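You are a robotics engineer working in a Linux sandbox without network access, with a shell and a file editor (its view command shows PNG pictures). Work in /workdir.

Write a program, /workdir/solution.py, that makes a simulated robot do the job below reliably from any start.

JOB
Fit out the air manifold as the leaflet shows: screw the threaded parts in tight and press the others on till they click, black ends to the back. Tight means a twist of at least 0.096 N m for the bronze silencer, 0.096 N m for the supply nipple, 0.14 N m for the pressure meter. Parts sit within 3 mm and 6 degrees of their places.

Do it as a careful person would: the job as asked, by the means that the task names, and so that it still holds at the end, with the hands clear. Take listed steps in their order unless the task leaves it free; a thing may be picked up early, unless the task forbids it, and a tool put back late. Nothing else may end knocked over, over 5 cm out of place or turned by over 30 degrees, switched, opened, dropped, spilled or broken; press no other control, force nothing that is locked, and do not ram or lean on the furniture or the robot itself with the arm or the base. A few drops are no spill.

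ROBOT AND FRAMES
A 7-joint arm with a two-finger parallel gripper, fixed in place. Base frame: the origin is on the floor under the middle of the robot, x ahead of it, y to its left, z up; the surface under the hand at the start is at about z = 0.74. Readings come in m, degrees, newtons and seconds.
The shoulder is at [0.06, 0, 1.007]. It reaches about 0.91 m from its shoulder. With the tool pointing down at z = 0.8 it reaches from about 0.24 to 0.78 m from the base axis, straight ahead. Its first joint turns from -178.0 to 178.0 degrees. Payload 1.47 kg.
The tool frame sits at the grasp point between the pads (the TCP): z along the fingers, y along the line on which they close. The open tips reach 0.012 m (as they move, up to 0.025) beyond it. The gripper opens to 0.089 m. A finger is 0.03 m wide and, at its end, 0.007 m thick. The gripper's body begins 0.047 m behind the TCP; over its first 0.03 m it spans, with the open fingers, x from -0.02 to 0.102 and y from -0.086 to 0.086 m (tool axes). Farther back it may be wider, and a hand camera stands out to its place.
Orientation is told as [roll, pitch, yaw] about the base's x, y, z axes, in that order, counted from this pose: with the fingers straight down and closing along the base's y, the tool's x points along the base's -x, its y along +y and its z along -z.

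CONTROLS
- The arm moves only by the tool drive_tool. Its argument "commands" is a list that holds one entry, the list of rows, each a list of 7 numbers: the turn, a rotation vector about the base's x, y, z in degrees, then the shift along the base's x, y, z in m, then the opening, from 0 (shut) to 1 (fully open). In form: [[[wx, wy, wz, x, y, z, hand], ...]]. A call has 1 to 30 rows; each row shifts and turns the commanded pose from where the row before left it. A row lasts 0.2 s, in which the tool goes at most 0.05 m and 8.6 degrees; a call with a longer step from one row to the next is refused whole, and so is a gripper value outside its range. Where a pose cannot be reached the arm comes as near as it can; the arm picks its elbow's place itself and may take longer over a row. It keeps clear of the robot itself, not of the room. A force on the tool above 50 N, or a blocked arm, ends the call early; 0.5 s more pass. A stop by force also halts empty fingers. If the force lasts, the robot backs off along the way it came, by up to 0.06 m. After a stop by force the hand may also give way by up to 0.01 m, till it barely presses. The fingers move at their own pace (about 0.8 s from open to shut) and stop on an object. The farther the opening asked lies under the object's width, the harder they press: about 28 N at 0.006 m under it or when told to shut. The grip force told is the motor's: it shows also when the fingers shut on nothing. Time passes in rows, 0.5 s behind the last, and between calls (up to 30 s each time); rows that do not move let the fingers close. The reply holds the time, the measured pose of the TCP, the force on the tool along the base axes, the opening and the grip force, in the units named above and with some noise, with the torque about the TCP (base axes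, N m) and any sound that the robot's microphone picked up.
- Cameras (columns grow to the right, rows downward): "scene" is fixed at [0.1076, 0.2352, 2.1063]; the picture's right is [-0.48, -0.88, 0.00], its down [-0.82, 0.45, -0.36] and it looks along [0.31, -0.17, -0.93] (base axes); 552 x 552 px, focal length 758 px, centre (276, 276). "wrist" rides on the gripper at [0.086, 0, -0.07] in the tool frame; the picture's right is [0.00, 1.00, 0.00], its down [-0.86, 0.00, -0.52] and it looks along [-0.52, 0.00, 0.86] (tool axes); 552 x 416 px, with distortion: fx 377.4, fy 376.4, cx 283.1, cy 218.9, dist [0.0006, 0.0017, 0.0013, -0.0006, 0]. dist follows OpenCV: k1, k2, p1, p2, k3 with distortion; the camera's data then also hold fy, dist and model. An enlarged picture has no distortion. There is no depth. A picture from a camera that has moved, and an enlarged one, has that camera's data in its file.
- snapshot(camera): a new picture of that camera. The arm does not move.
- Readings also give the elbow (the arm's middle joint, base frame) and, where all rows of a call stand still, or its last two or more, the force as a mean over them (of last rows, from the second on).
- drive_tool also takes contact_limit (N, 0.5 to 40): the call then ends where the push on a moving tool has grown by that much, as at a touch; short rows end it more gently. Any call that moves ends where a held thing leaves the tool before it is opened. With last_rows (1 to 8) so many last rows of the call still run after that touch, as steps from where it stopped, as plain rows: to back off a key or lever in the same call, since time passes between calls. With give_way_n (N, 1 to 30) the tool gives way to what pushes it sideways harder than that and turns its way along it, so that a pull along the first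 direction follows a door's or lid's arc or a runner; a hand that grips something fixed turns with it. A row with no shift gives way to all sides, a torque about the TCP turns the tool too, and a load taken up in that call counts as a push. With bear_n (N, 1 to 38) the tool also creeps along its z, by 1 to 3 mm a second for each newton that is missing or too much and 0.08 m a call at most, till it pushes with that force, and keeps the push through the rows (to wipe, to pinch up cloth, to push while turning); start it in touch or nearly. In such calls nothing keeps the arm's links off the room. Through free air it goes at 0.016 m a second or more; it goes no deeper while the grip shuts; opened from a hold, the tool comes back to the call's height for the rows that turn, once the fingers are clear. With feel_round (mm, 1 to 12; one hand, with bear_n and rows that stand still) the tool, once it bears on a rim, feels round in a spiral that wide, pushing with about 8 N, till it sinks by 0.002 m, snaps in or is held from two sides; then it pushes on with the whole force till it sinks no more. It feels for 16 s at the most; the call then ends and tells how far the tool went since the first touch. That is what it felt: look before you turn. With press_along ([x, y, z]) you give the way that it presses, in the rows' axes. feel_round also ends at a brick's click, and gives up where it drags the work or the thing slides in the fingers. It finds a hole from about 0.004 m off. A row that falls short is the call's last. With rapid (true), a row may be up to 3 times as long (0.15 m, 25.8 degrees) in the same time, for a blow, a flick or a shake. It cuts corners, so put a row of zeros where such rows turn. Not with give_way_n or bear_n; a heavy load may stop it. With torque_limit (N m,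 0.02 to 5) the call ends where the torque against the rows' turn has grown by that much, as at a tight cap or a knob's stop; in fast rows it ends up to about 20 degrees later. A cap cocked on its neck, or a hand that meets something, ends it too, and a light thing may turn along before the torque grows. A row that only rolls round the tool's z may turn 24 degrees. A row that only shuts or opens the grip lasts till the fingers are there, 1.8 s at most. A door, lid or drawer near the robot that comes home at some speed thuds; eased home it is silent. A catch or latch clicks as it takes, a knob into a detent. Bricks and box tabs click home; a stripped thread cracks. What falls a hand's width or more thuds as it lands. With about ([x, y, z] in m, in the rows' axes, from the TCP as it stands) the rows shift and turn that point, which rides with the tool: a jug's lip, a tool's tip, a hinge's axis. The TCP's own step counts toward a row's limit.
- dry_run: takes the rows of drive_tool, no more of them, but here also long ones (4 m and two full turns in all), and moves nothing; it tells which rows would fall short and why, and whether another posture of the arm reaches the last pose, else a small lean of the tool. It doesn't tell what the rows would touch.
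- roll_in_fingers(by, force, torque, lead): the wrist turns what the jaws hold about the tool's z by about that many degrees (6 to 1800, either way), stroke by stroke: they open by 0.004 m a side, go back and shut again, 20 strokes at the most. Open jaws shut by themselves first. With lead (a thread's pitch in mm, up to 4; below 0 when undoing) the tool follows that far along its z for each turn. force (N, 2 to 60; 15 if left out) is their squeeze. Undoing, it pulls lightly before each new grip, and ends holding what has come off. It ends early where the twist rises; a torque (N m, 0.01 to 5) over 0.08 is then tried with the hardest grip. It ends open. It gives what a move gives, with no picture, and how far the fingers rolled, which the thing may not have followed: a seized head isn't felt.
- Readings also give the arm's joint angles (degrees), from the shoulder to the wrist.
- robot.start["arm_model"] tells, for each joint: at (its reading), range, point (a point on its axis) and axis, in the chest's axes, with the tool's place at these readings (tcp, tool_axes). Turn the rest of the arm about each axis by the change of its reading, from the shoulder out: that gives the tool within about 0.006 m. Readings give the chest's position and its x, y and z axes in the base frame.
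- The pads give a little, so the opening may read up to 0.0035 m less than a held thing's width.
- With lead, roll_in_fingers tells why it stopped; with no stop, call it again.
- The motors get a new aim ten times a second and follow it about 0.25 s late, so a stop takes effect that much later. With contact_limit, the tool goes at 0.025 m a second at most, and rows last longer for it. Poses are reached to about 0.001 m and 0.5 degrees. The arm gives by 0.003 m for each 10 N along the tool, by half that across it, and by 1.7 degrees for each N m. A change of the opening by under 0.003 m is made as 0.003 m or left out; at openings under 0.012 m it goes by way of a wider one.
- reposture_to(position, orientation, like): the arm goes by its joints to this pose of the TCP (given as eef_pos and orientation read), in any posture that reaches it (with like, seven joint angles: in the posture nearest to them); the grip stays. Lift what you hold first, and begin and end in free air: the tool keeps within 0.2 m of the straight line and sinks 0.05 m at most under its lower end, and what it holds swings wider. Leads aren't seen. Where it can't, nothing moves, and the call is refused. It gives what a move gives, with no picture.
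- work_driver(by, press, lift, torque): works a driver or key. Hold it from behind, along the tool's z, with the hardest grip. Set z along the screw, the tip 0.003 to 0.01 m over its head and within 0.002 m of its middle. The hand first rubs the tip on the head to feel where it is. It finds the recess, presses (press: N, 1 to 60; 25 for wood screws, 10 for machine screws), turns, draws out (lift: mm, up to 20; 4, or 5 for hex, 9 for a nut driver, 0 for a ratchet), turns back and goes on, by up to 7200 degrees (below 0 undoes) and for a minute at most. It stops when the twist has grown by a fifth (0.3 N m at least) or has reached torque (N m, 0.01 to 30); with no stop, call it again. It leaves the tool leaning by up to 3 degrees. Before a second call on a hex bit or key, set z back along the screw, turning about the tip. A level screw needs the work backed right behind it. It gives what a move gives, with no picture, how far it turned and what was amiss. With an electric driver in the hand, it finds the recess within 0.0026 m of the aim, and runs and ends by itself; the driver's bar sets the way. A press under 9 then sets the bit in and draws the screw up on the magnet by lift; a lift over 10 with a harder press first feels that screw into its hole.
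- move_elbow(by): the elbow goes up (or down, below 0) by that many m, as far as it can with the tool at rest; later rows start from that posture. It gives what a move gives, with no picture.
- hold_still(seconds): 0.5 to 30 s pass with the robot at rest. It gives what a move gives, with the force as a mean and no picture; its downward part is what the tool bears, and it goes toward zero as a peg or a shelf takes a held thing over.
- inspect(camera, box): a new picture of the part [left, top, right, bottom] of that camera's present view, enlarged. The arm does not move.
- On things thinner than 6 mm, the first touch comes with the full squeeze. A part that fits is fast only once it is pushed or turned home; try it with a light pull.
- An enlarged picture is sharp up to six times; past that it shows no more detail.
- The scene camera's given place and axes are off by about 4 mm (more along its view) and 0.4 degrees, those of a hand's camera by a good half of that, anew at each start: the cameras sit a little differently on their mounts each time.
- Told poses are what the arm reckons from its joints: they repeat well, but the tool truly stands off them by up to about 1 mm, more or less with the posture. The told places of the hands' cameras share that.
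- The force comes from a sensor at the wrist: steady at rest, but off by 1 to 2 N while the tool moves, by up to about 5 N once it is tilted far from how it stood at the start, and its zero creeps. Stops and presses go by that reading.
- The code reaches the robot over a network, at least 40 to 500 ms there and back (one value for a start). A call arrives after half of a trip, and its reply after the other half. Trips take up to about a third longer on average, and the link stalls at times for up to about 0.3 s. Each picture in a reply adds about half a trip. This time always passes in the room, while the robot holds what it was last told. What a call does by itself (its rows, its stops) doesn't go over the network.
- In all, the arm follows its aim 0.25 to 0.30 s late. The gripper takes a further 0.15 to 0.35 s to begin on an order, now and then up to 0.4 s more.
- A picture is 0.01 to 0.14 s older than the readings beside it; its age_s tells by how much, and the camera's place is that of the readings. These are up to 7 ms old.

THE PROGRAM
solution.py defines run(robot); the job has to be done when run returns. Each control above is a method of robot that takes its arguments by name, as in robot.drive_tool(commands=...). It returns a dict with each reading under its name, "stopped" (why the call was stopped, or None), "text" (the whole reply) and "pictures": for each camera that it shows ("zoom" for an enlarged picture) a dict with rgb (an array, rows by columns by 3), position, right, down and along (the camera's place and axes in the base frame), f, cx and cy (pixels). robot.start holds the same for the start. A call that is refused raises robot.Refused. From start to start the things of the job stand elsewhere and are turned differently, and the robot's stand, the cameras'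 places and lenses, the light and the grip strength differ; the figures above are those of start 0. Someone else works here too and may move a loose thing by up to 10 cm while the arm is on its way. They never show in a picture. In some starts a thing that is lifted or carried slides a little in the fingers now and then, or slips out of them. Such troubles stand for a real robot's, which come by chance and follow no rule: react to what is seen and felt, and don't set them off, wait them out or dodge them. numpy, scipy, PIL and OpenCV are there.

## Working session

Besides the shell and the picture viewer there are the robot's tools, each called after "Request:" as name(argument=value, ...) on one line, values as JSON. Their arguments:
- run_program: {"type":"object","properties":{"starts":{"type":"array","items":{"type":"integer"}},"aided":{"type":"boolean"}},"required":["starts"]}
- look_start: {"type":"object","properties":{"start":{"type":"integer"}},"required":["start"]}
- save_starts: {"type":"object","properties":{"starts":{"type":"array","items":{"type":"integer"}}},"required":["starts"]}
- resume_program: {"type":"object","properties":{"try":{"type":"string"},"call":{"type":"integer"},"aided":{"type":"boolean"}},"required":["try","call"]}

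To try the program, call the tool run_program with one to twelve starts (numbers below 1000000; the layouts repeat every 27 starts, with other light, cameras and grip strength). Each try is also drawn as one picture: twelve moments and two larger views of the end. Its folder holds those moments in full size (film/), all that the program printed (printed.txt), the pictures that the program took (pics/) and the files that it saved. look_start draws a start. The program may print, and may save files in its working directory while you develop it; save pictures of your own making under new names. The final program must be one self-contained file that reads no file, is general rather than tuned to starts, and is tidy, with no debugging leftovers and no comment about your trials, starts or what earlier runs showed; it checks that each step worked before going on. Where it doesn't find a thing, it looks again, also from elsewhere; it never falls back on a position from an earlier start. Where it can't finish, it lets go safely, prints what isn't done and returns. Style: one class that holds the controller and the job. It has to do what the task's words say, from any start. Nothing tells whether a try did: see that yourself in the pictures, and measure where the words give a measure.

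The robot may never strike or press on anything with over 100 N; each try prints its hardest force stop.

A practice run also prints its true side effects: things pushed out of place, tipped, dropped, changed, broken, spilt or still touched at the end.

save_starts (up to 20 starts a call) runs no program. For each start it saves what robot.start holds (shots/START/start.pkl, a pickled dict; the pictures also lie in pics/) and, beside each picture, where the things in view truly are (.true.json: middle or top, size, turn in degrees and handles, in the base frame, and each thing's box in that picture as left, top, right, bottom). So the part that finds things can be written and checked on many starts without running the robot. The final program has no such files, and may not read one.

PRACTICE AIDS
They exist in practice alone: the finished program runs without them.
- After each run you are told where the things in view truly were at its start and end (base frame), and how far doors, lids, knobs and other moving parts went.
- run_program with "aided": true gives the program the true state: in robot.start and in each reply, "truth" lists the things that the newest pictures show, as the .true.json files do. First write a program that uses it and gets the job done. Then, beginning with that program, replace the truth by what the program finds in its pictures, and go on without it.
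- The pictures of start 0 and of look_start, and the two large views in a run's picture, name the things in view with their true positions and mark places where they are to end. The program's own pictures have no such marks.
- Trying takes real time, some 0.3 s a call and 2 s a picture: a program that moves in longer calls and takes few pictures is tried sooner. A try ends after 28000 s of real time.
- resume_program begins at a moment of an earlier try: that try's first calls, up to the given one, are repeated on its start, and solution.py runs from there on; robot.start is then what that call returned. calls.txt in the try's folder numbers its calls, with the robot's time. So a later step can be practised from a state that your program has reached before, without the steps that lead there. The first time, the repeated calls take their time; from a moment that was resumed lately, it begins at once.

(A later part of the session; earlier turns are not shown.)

Request:
run_program(starts=[118,119,120,121,122,123,124,125,126,127,128,129], aided=false)

```text
start 118: the program ran to its end; ended at 1775 s after 1041 calls; force stops 0; side effects: none; picture: runs/037_start118/film.png
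truly, at the start (base frame, m): red solenoid valve middle [0.671, 0.382, 0.752], turned -52.0 degrees; green solenoid valve middle [0.795, 0.343, 0.752], turned 176.0 degrees; blue solenoid valve middle [0.46, 0.124, 0.752], turned -99.0 degrees; blanking plate middle [0.507, 0.472, 0.749], turned -116.0 degrees; hose fitting middle [0.709, -0.147, 0.748], turned -172.0 degrees; hose fitting middle [0.705, -0.068, 0.748], turned -57.0 degrees; hose fitting middle [0.532, -0.367, 0.748], turned 146.0 degrees; port stopper middle [0.751, -0.332, 0.748], turned -26.0 degrees; bronze silencer middle [0.418, 0.039, 0.749], turned -62.0 degrees; bronze silencer middle [0.835, -0.295, 0.749], turned -126.0 degrees; supply nipple middle [0.494, -0.024, 0.75], turned 90.0 degrees; pressure meter middle [0.642, -0.156, 0.755], turned -170.0 degrees; regulator cap middle [0.513, 0.26, 0.752], turned 53.0 degrees
truly, at the end (base frame, m): red solenoid valve middle [0.635, 0.113, 0.801], turned -90.0 degrees; green solenoid valve middle [0.635, 0.071, 0.801], turned -90.0 degrees; blue solenoid valve middle [0.635, 0.029, 0.801], turned -90.0 degrees; blanking plate middle [0.635, -0.013, 0.785], turned -90.0 degrees; hose fitting middle [0.577, 0.071, 0.782], turned -106.0 degrees; hose fitting middle [0.577, 0.029, 0.782], turned -78.0 degrees; hose fitting middle [0.577, 0.113, 0.782], turned -57.0 degrees; port stopper middle [0.577, -0.013, 0.78], turned 48.0 degrees; bronze silencer middle [0.578, -0.06, 0.79], turned 75.0 degrees; bronze silencer middle [0.652, -0.06, 0.79], turned -104.0 degrees; supply nipple middle [0.615, -0.091, 0.789], turned -120.0 degrees; pressure meter middle [0.585, 0.172, 0.786], turned -151.0 degrees; regulator cap middle [0.648, 0.17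, 0.788], turned 40.0 degrees; valve block leaflet middle [0.86, -0.009, 0.873], turned -94.0 degrees
blue: the blue is not where it was; trying again
all parts are fitted

start 119: the program ran to its end; ended at 1960 s after 1114 calls; force stops 0; side effects: none; picture: runs/037_start119/film.png
truly, at the start (base frame, m): red solenoid valve middle [0.602, 0.286, 0.752], turned 176.0 degrees; green solenoid valve middle [0.369, 0.284, 0.752], turned -172.0 degrees; blue solenoid valve middle [0.535, 0.508, 0.752], turned -78.0 degrees; blanking plate middle [0.836, 0.285, 0.749], turned -110.0 degrees; hose fitting middle [0.468, -0.091, 0.748], turned 54.0 degrees; hose fitting middle [0.453, -0.241, 0.748], turned 151.0 degrees; hose fitting middle [0.735, -0.196, 0.748], turned -70.0 degrees; port stopper middle [0.546, -0.137, 0.748], turned 127.0 degrees; bronze silencer middle [0.55, -0.362, 0.749], turned -54.0 degrees; bronze silencer middle [0.742, -0.125, 0.749], turned 20.0 degrees; supply nipple middle [0.604, -0.143, 0.75], turned -74.0 degrees; pressure meter middle [0.455, -0.179, 0.759], turned -30.0 degrees; regulator cap middle [0.714, 0.168, 0.752], turned -115.0 degrees
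truly, at the end (base frame, m): red solenoid valve middle [0.635, 0.113, 0.801], turned -90.0 degrees; green solenoid valve middle [0.635, 0.071, 0.801], turned -90.0 degrees; blue solenoid valve middle [0.635, 0.029, 0.801], turned -90.0 degrees; blanking plate middle [0.635, -0.013, 0.785], turned -90.0 degrees; hose fitting middle [0.577, 0.113, 0.782], turned -63.0 degrees; hose fitting middle [0.577, 0.029, 0.782], turned -72.0 degrees; hose fitting middle [0.577, 0.071, 0.782], turned -76.0 degrees; port stopper middle [0.577, -0.013, 0.78], turned -39.0 degrees; bronze silencer middle [0.652, -0.06, 0.79], turned -135.0 degrees; bronze silencer middle [0.578, -0.06, 0.79], turned 89.0 degrees; supply nipple middle [0.615, -0.091, 0.789], turned -106.0 degrees; pressure meter middle [0.585, 0.172, 0.786], turned 10.0 degrees; regulator cap middle [0.648, 0.17, 0.788], turned -105.0 degrees; valve block leaflet middle [0.9, 0.025, 0.873], turned -86.0 degrees
silencer: the silencer slipped out of the fingers; trying again
silencer: the silencer slipped out of the fingers; trying again
red: the red slipped out of the fingers; trying again
all parts are fitted

start 120: the program ran to its end; ended at 1732 s after 1014 calls; force stops 0; side effects: none; picture: runs/037_start120/film.png
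truly, at the start (base frame, m): red solenoid valve middle [0.4, -0.012, 0.752], turned 73.0 degrees; green solenoid valve middle [0.437, 0.125, 0.752], turned -97.0 degrees; blue solenoid valve middle [0.407, 0.219, 0.752], turned -94.0 degrees; blanking plate middle [0.566, 0.282, 0.749], turned 65.0 degrees; hose fitting middle [0.742, -0.186, 0.748], turned 178.0 degrees; hose fitting middle [0.675, -0.157, 0.748], turned -141.0 degrees; hose fitting middle [0.482, 0.014, 0.748], turned 24.0 degrees; port stopper middle [0.49, -0.373, 0.748], turned -161.0 degrees; bronze silencer middle [0.669, 0.01, 0.749], turned 153.0 degrees; bronze silencer middle [0.421, -0.13, 0.749], turned 148.0 degrees; supply nipple middle [0.685, -0.346, 0.75], turned -95.0 degrees; pressure meter middle [0.487, -0.256, 0.759], turned -162.0 degrees; regulator cap middle [0.53, 0.394, 0.752], turned -115.0 degrees
truly, at the end (base frame, m): red solenoid valve middle [0.585, 0.113, 0.801], turned -90.0 degrees; green solenoid valve middle [0.585, 0.071, 0.801], turned -90.0 degrees; blue solenoid valve middle [0.585, 0.029, 0.801], turned -90.0 degrees; blanking plate middle [0.585, -0.013, 0.785], turned -90.0 degrees; hose fitting middle [0.527, 0.113, 0.782], turned 28.0 degrees; hose fitting middle [0.527, 0.071, 0.782], turned -71.0 degrees; hose fitting middle [0.527, 0.029, 0.782], turned 49.0 degrees; port stopper middle [0.527, -0.013, 0.78], turned -177.0 degrees; bronze silencer middle [0.602, -0.06, 0.79], turned -137.0 degrees; bronze silencer middle [0.528, -0.06, 0.79], turned 75.0 degrees; supply nipple middle [0.565, -0.091, 0.789], turned -58.0 degrees; pressure meter middle [0.535, 0.172, 0.786], turned -117.0 degrees; regulator cap middle [0.598, 0.17, 0.788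], turned -136.0 degrees; valve block leaflet middle [0.84, 0.108, 0.873], turned -91.0 degrees
all parts are fitted

start 121: the program ran to its end; ended at 1938 s after 963 calls; force stops 0; side effects: none; picture: runs/037_start121/film.png
truly, at the start (base frame, m): red solenoid valve middle [0.404, 0.338, 0.752], turned -134.0 degrees; green solenoid valve middle [0.611, 0.505, 0.752], turned 162.0 degrees; blue solenoid valve middle [0.515, 0.301, 0.752], turned 154.0 degrees; blanking plate middle [0.706, 0.186, 0.749], turned 156.0 degrees; hose fitting middle [0.633, -0.155, 0.748], turned -61.0 degrees; hose fitting middle [0.546, -0.216, 0.748], turned 12.0 degrees; hose fitting middle [0.391, -0.252, 0.748], turned -116.0 degrees; port stopper middle [0.625, -0.45, 0.748], turned -135.0 degrees; bronze silencer middle [0.708, 0.077, 0.749], turned -54.0 degrees; bronze silencer middle [0.477, -0.347, 0.749], turned 48.0 degrees; supply nipple middle [0.692, -0.325, 0.75], turned 164.0 degrees; pressure meter middle [0.772, -0.132, 0.759], turned 158.0 degrees; regulator cap middle [0.658, 0.306, 0.752], turned -175.0 degrees
truly, at the end (base frame, m): red solenoid valve middle [0.635, 0.113, 0.801], turned -90.0 degrees; green solenoid valve middle [0.635, 0.071, 0.801], turned -90.0 degrees; blue solenoid valve middle [0.635, 0.029, 0.801], turned -90.0 degrees; blanking plate middle [0.635, -0.013, 0.785], turned -90.0 degrees; hose fitting middle [0.577, 0.071, 0.782], turned 131.0 degrees; hose fitting middle [0.577, 0.113, 0.782], turned 48.0 degrees; hose fitting middle [0.577, 0.029, 0.782], turned -44.0 degrees; port stopper middle [0.577, -0.013, 0.78], turned -47.0 degrees; bronze silencer middle [0.578, -0.06, 0.79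], turned -135.0 degrees; bronze silencer middle [0.652, -0.06, 0.79], turned 84.0 degrees; supply nipple middle [0.615, -0.091, 0.789], turned 76.0 degrees; pressure meter middle [0.585, 0.172, 0.786], turned 155.0 degrees; regulator cap middle [0.648, 0.17, 0.788], turned -173.0 degrees; valve block leaflet middle [0.873, 0.144, 0.873], turned -83.0 degrees
all parts are fitted

start 122: the program ran to its end; ended at 2116 s after 1032 calls; force stops 0; side effects: none; picture: runs/037_start122/film.png
truly, at the start (base frame, m): red solenoid valve middle [0.498, 0.207, 0.752], turned -180.0 degrees; green solenoid valve middle [0.469, 0.129, 0.752], turned 98.0 degrees; blue solenoid valve middle [0.628, 0.423, 0.752], turned -108.0 degrees; blanking plate middle [0.486, 0.307, 0.749], turned -126.0 degrees; hose fitting middle [0.741, -0.207, 0.748], turned -129.0 degrees; hose fitting middle [0.687, 0.025, 0.749], turned 48.0 degrees; hose fitting middle [0.478, -0.269, 0.748], turned 103.0 degrees; port stopper middle [0.746, 0.021, 0.748], turned 116.0 degrees; bronze silencer middle [0.715, -0.042, 0.749], turned 117.0 degrees; bronze silencer middle [0.736, -0.13, 0.749], turned -57.0 degrees; supply nipple middle [0.6, -0.388, 0.75], turned 55.0 degrees; pressure meter middle [0.417, 0.044, 0.759], turned -78.0 degrees; regulator cap middle [0.427, 0.399, 0.752], turned -168.0 degrees
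truly, at the end (base frame, m): red solenoid valve middle [0.635, 0.163, 0.801], turned -90.0 degrees; green solenoid valve middle [0.635, 0.121, 0.801], turned -90.0 degrees; blue solenoid valve middle [0.635, 0.079, 0.801], turned -90.0 degrees; blanking plate middle [0.635, 0.037, 0.785], turned -90.0 degrees; hose fitting middle [0.577, 0.121, 0.782], turned -71.0 degrees; hose fitting middle [0.577, 0.079, 0.782], turned 35.0 degrees; hose fitting middle [0.577, 0.163, 0.782], turned 69.0 degrees; port stopper middle [0.577, 0.037, 0.78], turned -20.0 degrees; bronze silencer middle [0.652, -0.01, 0.79], turned -104.0 degrees; bronze silencer middle [0.578, -0.01, 0.79], turned -104.0 degrees; supply nipple middle [0.615, -0.041, 0.789], turned -102.0 degrees; pressure meter middle [0.585, 0.222, 0.786], turned -24.0 degrees; regulator cap middle [0.648, 0.22, 0.788], turned 161.0 degrees; valve block leaflet middle [0.9, 0.092, 0.873], turned -85.0 degrees
red: the red is not where it was; trying again
all parts are fitted

start 123: the program ran to its end; ended at 2231 s after 1274 calls; force stops 0; side effects: none; picture: runs/037_start123/film.png
truly, at the start (base frame, m): red solenoid valve middle [0.62, 0.393, 0.752], turned 85.0 degrees; green solenoid valve middle [0.639, 0.535, 0.752], turned 160.0 degrees; blue solenoid valve middle [0.49, 0.538, 0.752], turned -14.0 degrees; blanking plate middle [0.438, 0.322, 0.749], turned -79.0 degrees; hose fitting middle [0.721, 0.245, 0.748], turned 161.0 degrees; hose fitting middle [0.422, -0.065, 0.748], turned 83.0 degrees; hose fitting middle [0.792, -0.087, 0.748], turned -96.0 degrees; port stopper middle [0.509, -0.004, 0.748], turned 145.0 degrees; bronze silencer middle [0.804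, -0.256, 0.749], turned 119.0 degrees; bronze silencer middle [0.433, 0.018, 0.749], turned 35.0 degrees; supply nipple middle [0.721, 0.065, 0.75], turned 123.0 degrees; pressure meter middle [0.559, -0.332, 0.759], turned -111.0 degrees; regulator cap middle [0.534, 0.314, 0.752], turned -91.0 degrees
truly, at the end (base frame, m): red solenoid valve middle [0.635, 0.213, 0.801], turned -90.0 degrees; green solenoid valve middle [0.635, 0.171, 0.801], turned -90.0 degrees; blue solenoid valve middle [0.635, 0.129, 0.801], turned -90.0 degrees; blanking plate middle [0.635, 0.087, 0.785], turned -90.0 degrees; hose fitting middle [0.577, 0.213, 0.782], turned 72.0 degrees; hose fitting middle [0.577, 0.171, 0.782], turned 76.0 degrees; hose fitting middle [0.577, 0.129, 0.782], turned 132.0 degrees; port stopper middle [0.577, 0.087, 0.78], turned -46.0 degrees; bronze silencer middle [0.652, 0.04, 0.79], turned -59.0 degrees; bronze silencer middle [0.578, 0.04, 0.79], turned 30.0 degrees; supply nipple middle [0.615, 0.009, 0.789], turned -90.0 degrees; pressure meter middle [0.585, 0.272, 0.786], turned 138.0 degrees; regulator cap middle [0.648, 0.27, 0.788], turned -101.0 degrees; valve block leaflet middle [0.889, 0.158, 0.873], turned -91.0 degrees
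meter: the meter slipped out of the fingers; trying again
silencer: the silencer slipped out of the fingers; trying again
fitting: the fitting slipped out of the fingers; trying again
stopper: the stopper slipped out of the fingers; trying again
all parts are fitted

start 124: the program ran to its end; ended at 1996 s after 1133 calls; force stops 0; side effects: none; picture: runs/037_start124/film.png
truly, at the start (base frame, m): red solenoid valve middle [0.591, 0.347, 0.752], turned 56.0 degrees; green solenoid valve middle [0.832, 0.281, 0.752], turned -81.0 degrees; blue solenoid valve middle [0.684, 0.254, 0.752], turned -57.0 degrees; blanking plate middle [0.541, -0.078, 0.749], turned -141.0 degrees; hose fitting middle [0.772, -0.305, 0.748], turned 153.0 degrees; hose fitting middle [0.561, -0.227, 0.748], turned 76.0 degrees; hose fitting middle [0.492, -0.259, 0.748], turned -46.0 degrees; port stopper middle [0.755, -0.154, 0.748], turned 34.0 degrees; bronze silencer middle [0.462, -0.121, 0.749], turned -29.0 degrees; bronze silencer middle [0.542, -0.162, 0.749], turned -122.0 degrees; supply nipple middle [0.686, -0.199, 0.749], turned -108.0 degrees; pressure meter middle [0.727, -0.365, 0.759], turned -123.0 degrees; regulator cap middle [0.525, 0.13, 0.752], turned 171.0 degrees
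truly, at the end (base frame, m): red solenoid valve middle [0.685, 0.063, 0.801], turned -90.0 degrees; green solenoid valve middle [0.685, 0.021, 0.801], turned -90.0 degrees; blue solenoid valve middle [0.685, -0.021, 0.801], turned -90.0 degrees; blanking plate middle [0.685, -0.063, 0.785], turned -90.0 degrees; hose fitting middle [0.627, 0.021, 0.782], turned -110.0 degrees; hose fitting middle [0.627, 0.063, 0.782], turned 46.0 degrees; hose fitting middle [0.627, -0.021, 0.782], turned -145.0 degrees; port stopper middle [0.627, -0.063, 0.78], turned -21.0 degrees; bronze silencer middle [0.628, -0.11, 0.79], turned 104.0 degrees; bronze silencer middle [0.702, -0.11, 0.79], turned 105.0 degrees; supply nipple middle [0.665, -0.141, 0.789], turned -124.0 degrees; pressure meter middle [0.635, 0.122, 0.786], turned -71.0 degrees; regulator cap middle [0.698, 0.12, 0.788], turned 165.0 degrees; valve block leaflet middle [0.954, -0.038, 0.873], turned -89.0 degrees
silencer: the silencer slipped out of the fingers; trying again
silencer: the silencer slipped out of the fingers; trying again
blue: the blue slipped out of the fingers; trying again
all parts are fitted

start 125: the program ran to its end; ended at 1734 s after 1004 calls; force stops 0; side effects: none; picture: runs/037_start125/film.png
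truly, at the start (base frame, m): red solenoid valve middle [0.683, 0.204, 0.752], turned -108.0 degrees; green solenoid valve middle [0.795, 0.241, 0.752], turned -50.0 degrees; blue solenoid valve middle [0.565, 0.416, 0.752], turned -113.0 degrees; blanking plate middle [0.508, 0.247, 0.749], turned 37.0 degrees; hose fitting middle [0.457, 0.066, 0.748], turned -77.0 degrees; hose fitting middle [0.714, -0.336, 0.748], turned 106.0 degrees; hose fitting middle [0.441, -0.437, 0.748], turned -36.0 degrees; port stopper middle [0.433, -0.34, 0.748], turned 170.0 degrees; bronze silencer middle [0.578, -0.447, 0.749], turned 173.0 degrees; bronze silencer middle [0.706, 0.004, 0.749], turned 80.0 degrees; supply nipple middle [0.442, -0.199, 0.75], turned -44.0 degrees; pressure meter middle [0.364, -0.282, 0.759], turned 131.0 degrees; regulator cap middle [0.388, 0.292, 0.752], turned 47.0 degrees
truly, at the end (base frame, m): red solenoid valve middle [0.585, 0.063, 0.801], turned -90.0 degrees; green solenoid valve middle [0.585, 0.021, 0.801], turned -90.0 degrees; blue solenoid valve middle [0.585, -0.021, 0.801], turned -90.0 degrees; blanking plate middle [0.585, -0.063, 0.785], turned -90.0 degrees; hose fitting middle [0.527, -0.021, 0.782], turned -45.0 degrees; hose fitting middle [0.527, 0.021, 0.782], turned 24.0 degrees; hose fitting middle [0.527, 0.063, 0.782], turned 60.0 degrees; port stopper middle [0.527, -0.063, 0.78], turned -112.0 degrees; bronze silencer middle [0.602, -0.11, 0.79], turned -134.0 degrees; bronze silencer middle [0.528, -0.11, 0.79], turned -90.0 degrees; supply nipple middle [0.565, -0.141, 0.789], turned 75.0 degrees; pressure meter middle [0.535, 0.122, 0.786], turned -174.0 degrees; regulator cap middle [0.598, 0.12,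 0.788], turned 20.0 degrees; valve block leaflet middle [0.84, -0.08, 0.873], turned -89.0 degrees
all parts are fitted

start 126: the program ran to its end; ended at 1930 s after 1008 calls; force stops 0; side effects: none; picture: runs/037_start126/film.png
truly, at the start (base frame, m): red solenoid valve middle [0.667, 0.169, 0.752], turned 155.0 degrees; green solenoid valve middle [0.423, 0.181, 0.752], turned 91.0 degrees; blue solenoid valve middle [0.442, 0.359, 0.752], turned 88.0 degrees; blanking plate middle [0.605, 0.427, 0.749], turned -149.0 degrees; hose fitting middle [0.459, -0.119, 0.748], turned 14.0 degrees; hose fitting middle [0.436, -0.194, 0.748], turned 89.0 degrees; hose fitting middle [0.371, -0.273, 0.748], turned 1.0 degrees; port stopper middle [0.686, -0.337, 0.748], turned -59.0 degrees; bronze silencer middle [0.705, -0.259, 0.749], turned 99.0 degrees; bronze silencer middle [0.676, -0.128, 0.749], turned -114.0 degrees; supply nipple middle [0.518, -0.107, 0.75], turned -99.0 degrees; pressure meter middle [0.675, -0.02, 0.759], turned -101.0 degrees; regulator cap middle [0.606, 0.329, 0.752], turned -75.0 degrees; valve block leaflet middle [0.839, 0.107, 0.873], turned -84.0 degrees
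truly, at the end (base frame, m): red solenoid valve middle [0.585, 0.163, 0.801], turned -90.0 degrees; green solenoid valve middle [0.585, 0.121, 0.801], turned -90.0 degrees; blue solenoid valve middle [0.585, 0.079, 0.801], turned -90.0 degrees; blanking plate middle [0.585, 0.037, 0.785], turned -90.0 degrees; hose fitting middle [0.527, 0.163, 0.782], turned 2.0 degrees; hose fitting middle [0.527, 0.079, 0.782], turned 91.0 degrees; hose fitting middle [0.527, 0.121, 0.782], turned 16.0 degrees; port stopper middle [0.527, 0.037, 0.78], turned -20.0 degrees; bronze silencer middle [0.602, -0.01, 0.79], turned 77.0 degrees; bronze silencer middle [0.528, -0.01, 0.79], turned 59.0 degrees; supply nipple middle [0.565, -0.041, 0.789], turned -105.0 degrees; pressure meter middle [0.535, 0.222, 0.786], turned -70.0 degrees; regulator cap middle [0.598, 0.22, 0.788], turned -74.0 degrees; valve block leaflet middle [0.839, 0.107, 0.873], turned -84.0 degrees
red: the red slipped out of the fingers; trying again
red: something lies in the way; trying again
red: the red slipped out of the fingers; trying again
all parts are fitted

start 127: the program ran to its end; ended at 2146 s after 1169 calls; force stops 0; side effects: none; picture: runs/037_start127/film.png
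truly, at the start (base frame, m): red solenoid valve middle [0.592, 0.486, 0.752], turned -34.0 degrees; green solenoid valve middle [0.377, 0.127, 0.752], turned -105.0 degrees; blue solenoid valve middle [0.678, 0.39, 0.752], turned -176.0 degrees; blanking plate middle [0.455, 0.214, 0.749], turned -94.0 degrees; hose fitting middle [0.359, -0.095, 0.748], turned 57.0 degrees; hose fitting middle [0.682, -0.415, 0.748], turned -72.0 degrees; hose fitting middle [0.68, -0.233, 0.748], turned 97.0 degrees; port stopper middle [0.48, -0.332, 0.748], turned 102.0 degrees; bronze silencer middle [0.742, -0.2, 0.749], turned -63.0 degrees; bronze silencer middle [0.446, 0.065, 0.749], turned 120.0 degrees; supply nipple middle [0.658, -0.3, 0.75], turned -8.0 degrees; pressure meter middle [0.392, -0.238, 0.759], turned -163.0 degrees; regulator cap middle [0.447, 0.283, 0.752], turned -29.0 degrees; valve block leaflet middle [0.816, 0.08, 0.873], turned -93.0 degrees
truly, at the end (base frame, m): red solenoid valve middle [0.585, 0.163, 0.801], turned -90.0 degrees; green solenoid valve middle [0.585, 0.121, 0.801], turned -90.0 degrees; blue solenoid valve middle [0.585, 0.079, 0.801], turned -90.0 degrees; blanking plate middle [0.585, 0.037, 0.785], turned -90.0 degrees; hose fitting middle [0.527, 0.079, 0.782], turned 15.0 degrees; hose fitting middle [0.527, 0.163, 0.782], turned -15.0 degrees; hose fitting middle [0.527, 0.121, 0.782], turned 27.0 degrees; port stopper middle [0.527, 0.037, 0.78], turned -71.0 degrees; bronze silencer middle [0.602, -0.01, 0.79], turned 170.0 degrees; bronze silencer middle [0.528, -0.01, 0.79], turned -76.0 degrees; supply nipple middle [0.565, -0.041, 0.789], turned 60.0 degrees; pressure meter middle [0.535, 0.222, 0.786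], turned -120.0 degrees; regulator cap middle [0.598, 0.22, 0.788], turned -37.0 degrees; valve block leaflet middle [0.816, 0.08, 0.873], turned -93.0 degrees
silencer: the silencer is not where it was; trying again
red: the red slipped out of the fingers; trying again
red: the red slipped out of the fingers; trying again
blue: the blue slipped out of the fingers; trying again
all parts are fitted

start 128: the program ran to its end; ended at 1793 s after 916 calls; force stops 0; side effects: none; picture: runs/037_start128/film.png
truly, at the start (base frame, m): red solenoid valve middle [0.609, 0.362, 0.752], turned -80.0 degrees; green solenoid valve middle [0.516, 0.227, 0.752], turned -142.0 degrees; blue solenoid valve middle [0.644, 0.249, 0.752], turned 138.0 degrees; blanking plate middle [0.504, 0.054, 0.749], turned 168.0 degrees; hose fitting middle [0.62, -0.437, 0.748], turned 38.0 degrees; hose fitting middle [0.543, -0.071, 0.748], turned -48.0 degrees; hose fitting middle [0.692, -0.249, 0.763], turned -44.0 degrees; port stopper middle [0.498, -0.109, 0.748], turned -91.0 degrees; bronze silencer middle [0.703, -0.479, 0.749], turned -179.0 degrees; bronze silencer middle [0.766, -0.087, 0.749], turned 164.0 degrees; supply nipple middle [0.57, -0.361, 0.75], turned 137.0 degrees; pressure meter middle [0.742, -0.26, 0.759], turned -107.0 degrees; regulator cap middle [0.796, 0.358, 0.752], turned 144.0 degrees
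truly, at the end (base frame, m): red solenoid valve middle [0.685, 0.063, 0.801], turned -90.0 degrees; green solenoid valve middle [0.685, 0.021, 0.801], turned -90.0 degrees; blue solenoid valve middle [0.685, -0.021, 0.801], turned -90.0 degrees; blanking plate middle [0.685, -0.063, 0.785], turned -90.0 degrees; hose fitting middle [0.627, -0.021, 0.782], turned -85.0 degrees; hose fitting middle [0.627, 0.021, 0.782], turned -105.0 degrees; hose fitting middle [0.627, 0.063, 0.782], turned -10.0 degrees; port stopper middle [0.627, -0.063, 0.78], turned -68.0 degrees; bronze silencer middle [0.628, -0.11, 0.79], turned -120.0 degrees; bronze silencer middle [0.702, -0.11, 0.79], turned -164.0 degrees; supply nipple middle [0.665, -0.141, 0.789], turned -150.0 degrees; pressure meter middle [0.635, 0.122, 0.786], turned -112.0 degrees; regulator cap middle [0.698, 0.12, 0.788], turned 36.0 degrees; valve block leaflet middle [0.948, 0.03, 0.873], turned -100.0 degrees
all parts are fitted

start 129: the program ran to its end; ended at 1993 s after 1086 calls; force stops 0; side effects: none; picture: runs/037_start129/film.png
truly, at the start (base frame, m): red solenoid valve middle [0.549, 0.357, 0.752], turned -55.0 degrees; green solenoid valve middle [0.66, 0.293, 0.752], turned -120.0 degrees; blue solenoid valve middle [0.553, 0.258, 0.752], turned -4.0 degrees; blanking plate middle [0.411, 0.095, 0.749], turned -36.0 degrees; hose fitting middle [0.522, -0.083, 0.748], turned 75.0 degrees; hose fitting middle [0.791, -0.163, 0.748], turned -107.0 degrees; hose fitting middle [0.519, -0.164, 0.748], turned -8.0 degrees; port stopper middle [0.736, -0.189, 0.748], turned 18.0 degrees; bronze silencer middle [0.75, 0.155, 0.749], turned -76.0 degrees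; bronze silencer middle [0.6, -0.431, 0.749], turned -162.0 degrees; supply nipple middle [0.447, -0.12, 0.75], turned 16.0 degrees; pressure meter middle [0.744, 0.023, 0.759], turned 84.0 degrees; regulator cap middle [0.788, 0.371, 0.752], turned 167.0 degrees
truly, at the end (base frame, m): red solenoid valve middle [0.635, 0.113, 0.801], turned -90.0 degrees; green solenoid valve middle [0.635, 0.071, 0.801], turned -90.0 degrees; blue solenoid valve middle [0.635, 0.029, 0.801], turned -90.0 degrees; blanking plate middle [0.635, -0.013, 0.785], turned -90.0 degrees; hose fitting middle [0.577, 0.113, 0.782], turned -47.0 degrees; hose fitting middle [0.577, 0.029, 0.782], turned -49.0 degrees; hose fitting middle [0.577, 0.071, 0.782], turned -48.0 degrees; port stopper middle [0.577, -0.013, 0.78], turned 146.0 degrees; bronze silencer middle [0.652, -0.06, 0.79], turned -115.0 degrees; bronze silencer middle [0.578, -0.06, 0.79], turned -90.0 degrees; supply nipple middle [0.615, -0.091, 0.789], turned -106.0 degrees; pressure meter middle [0.585, 0.172, 0.786], turned 107.0 degrees; regulator cap middle [0.648, 0.17, 0.788], turned 78.0 degrees; valve block leaflet middle [0.901, 0.098, 0.873], turned -93.0 degrees
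silencer: the silencer is not where it was; trying again
all parts are fitted
```

```bash
cd /workdir && cmp solution.py tmp/v037.py && echo same && wc -l solution.py && ls runs | tail -20 && grep -nE "open\(|pickle|imwrite|imread|truth|np\.save|np\.load" solution.py | head
```

```text
same
1708 solution.py
035_start111
035_start112
035_start113
035_start114
035_start115
035_start116
035_start117
036_start112
037_start118
037_start119
037_start120
037_start121
037_start122
037_start123
037_start124
037_start125
037_start126
037_start127
037_start128
037_start129
```

View /workdir/runs/037_start127/film.png

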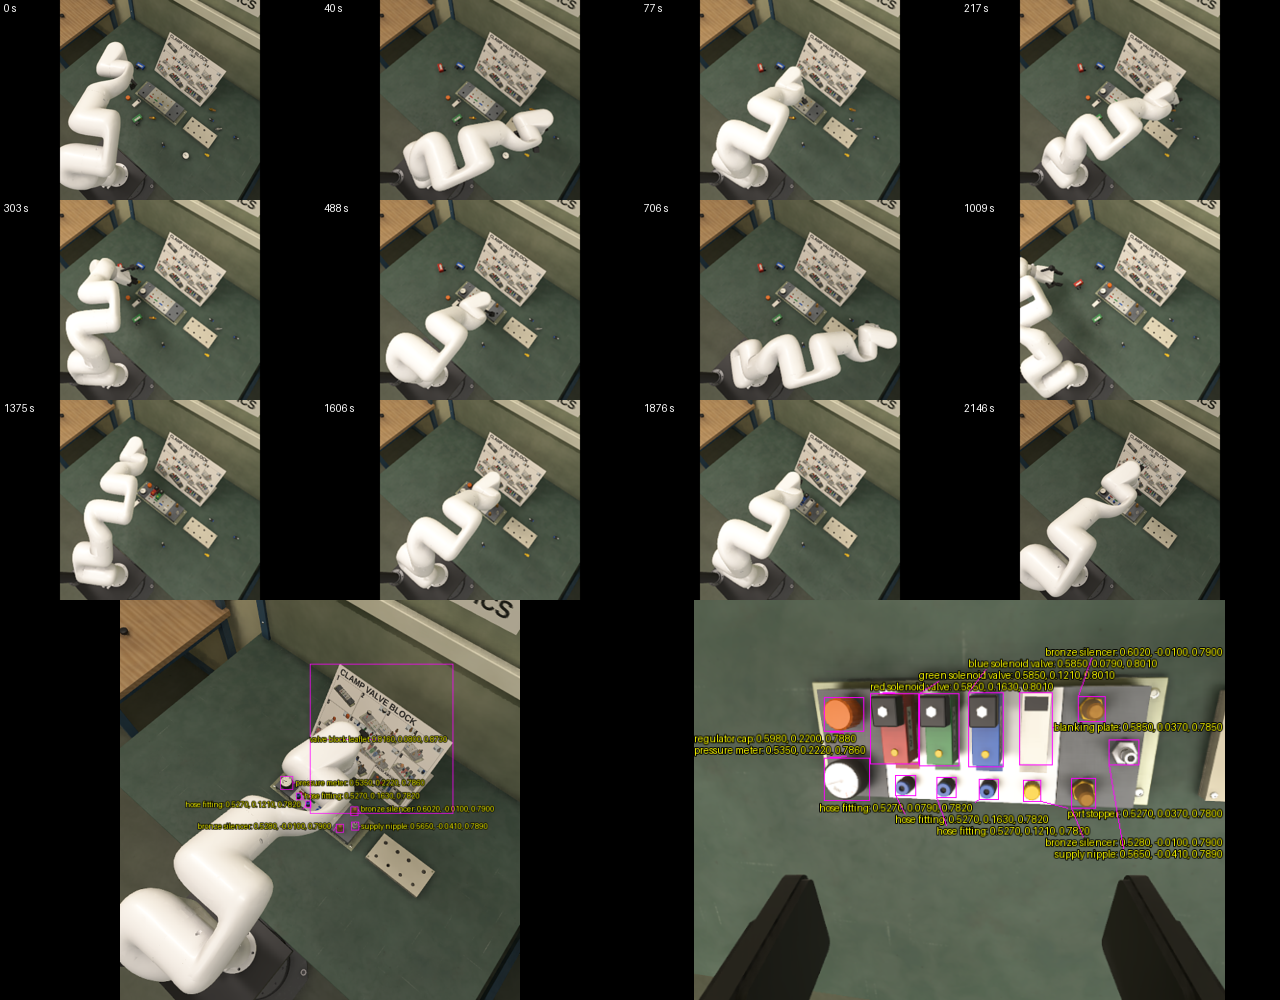

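```bash
cd /workdir && for d in runs/037_start*; do echo "== $d"; cat $d/printed.txt | cut -c1-170 | head -40; done | head -220
```

```text
== runs/037_start118
blue: the blue is not where it was; trying again
all parts are fitted
== runs/037_start119
silencer: the silencer slipped out of the fingers; trying again
silencer: the silencer slipped out of the fingers; trying again
red: the red slipped out of the fingers; trying again
all parts are fitted
== runs/037_start120
all parts are fitted
== runs/037_start121
all parts are fitted
== runs/037_start122
red: the red is not where it was; trying again
all parts are fitted
== runs/037_start123
meter: the meter slipped out of the fingers; trying again
silencer: the silencer slipped out of the fingers; trying again
fitting: the fitting slipped out of the fingers; trying again
stopper: the stopper slipped out of the fingers; trying again
all parts are fitted
== runs/037_start124
silencer: the silencer slipped out of the fingers; trying again
silencer: the silencer slipped out of the fingers; trying again
blue: the blue slipped out of the fingers; trying again
all parts are fitted
== runs/037_start125
all parts are fitted
== runs/037_start126
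red: the red slipped out of the fingers; trying again
red: something lies in the way; trying again
red: the red slipped out of the fingers; trying again
all parts are fitted
== runs/037_start127
silencer: the silencer is not where it was; trying again
red: the red slipped out of the fingers; trying again
red: the red slipped out of the fingers; trying again
blue: the blue slipped out of the fingers; trying again
all parts are fitted
== runs/037_start128
all parts are fitted
== runs/037_start129
silencer: the silencer is not where it was; trying again
all parts are fitted
```

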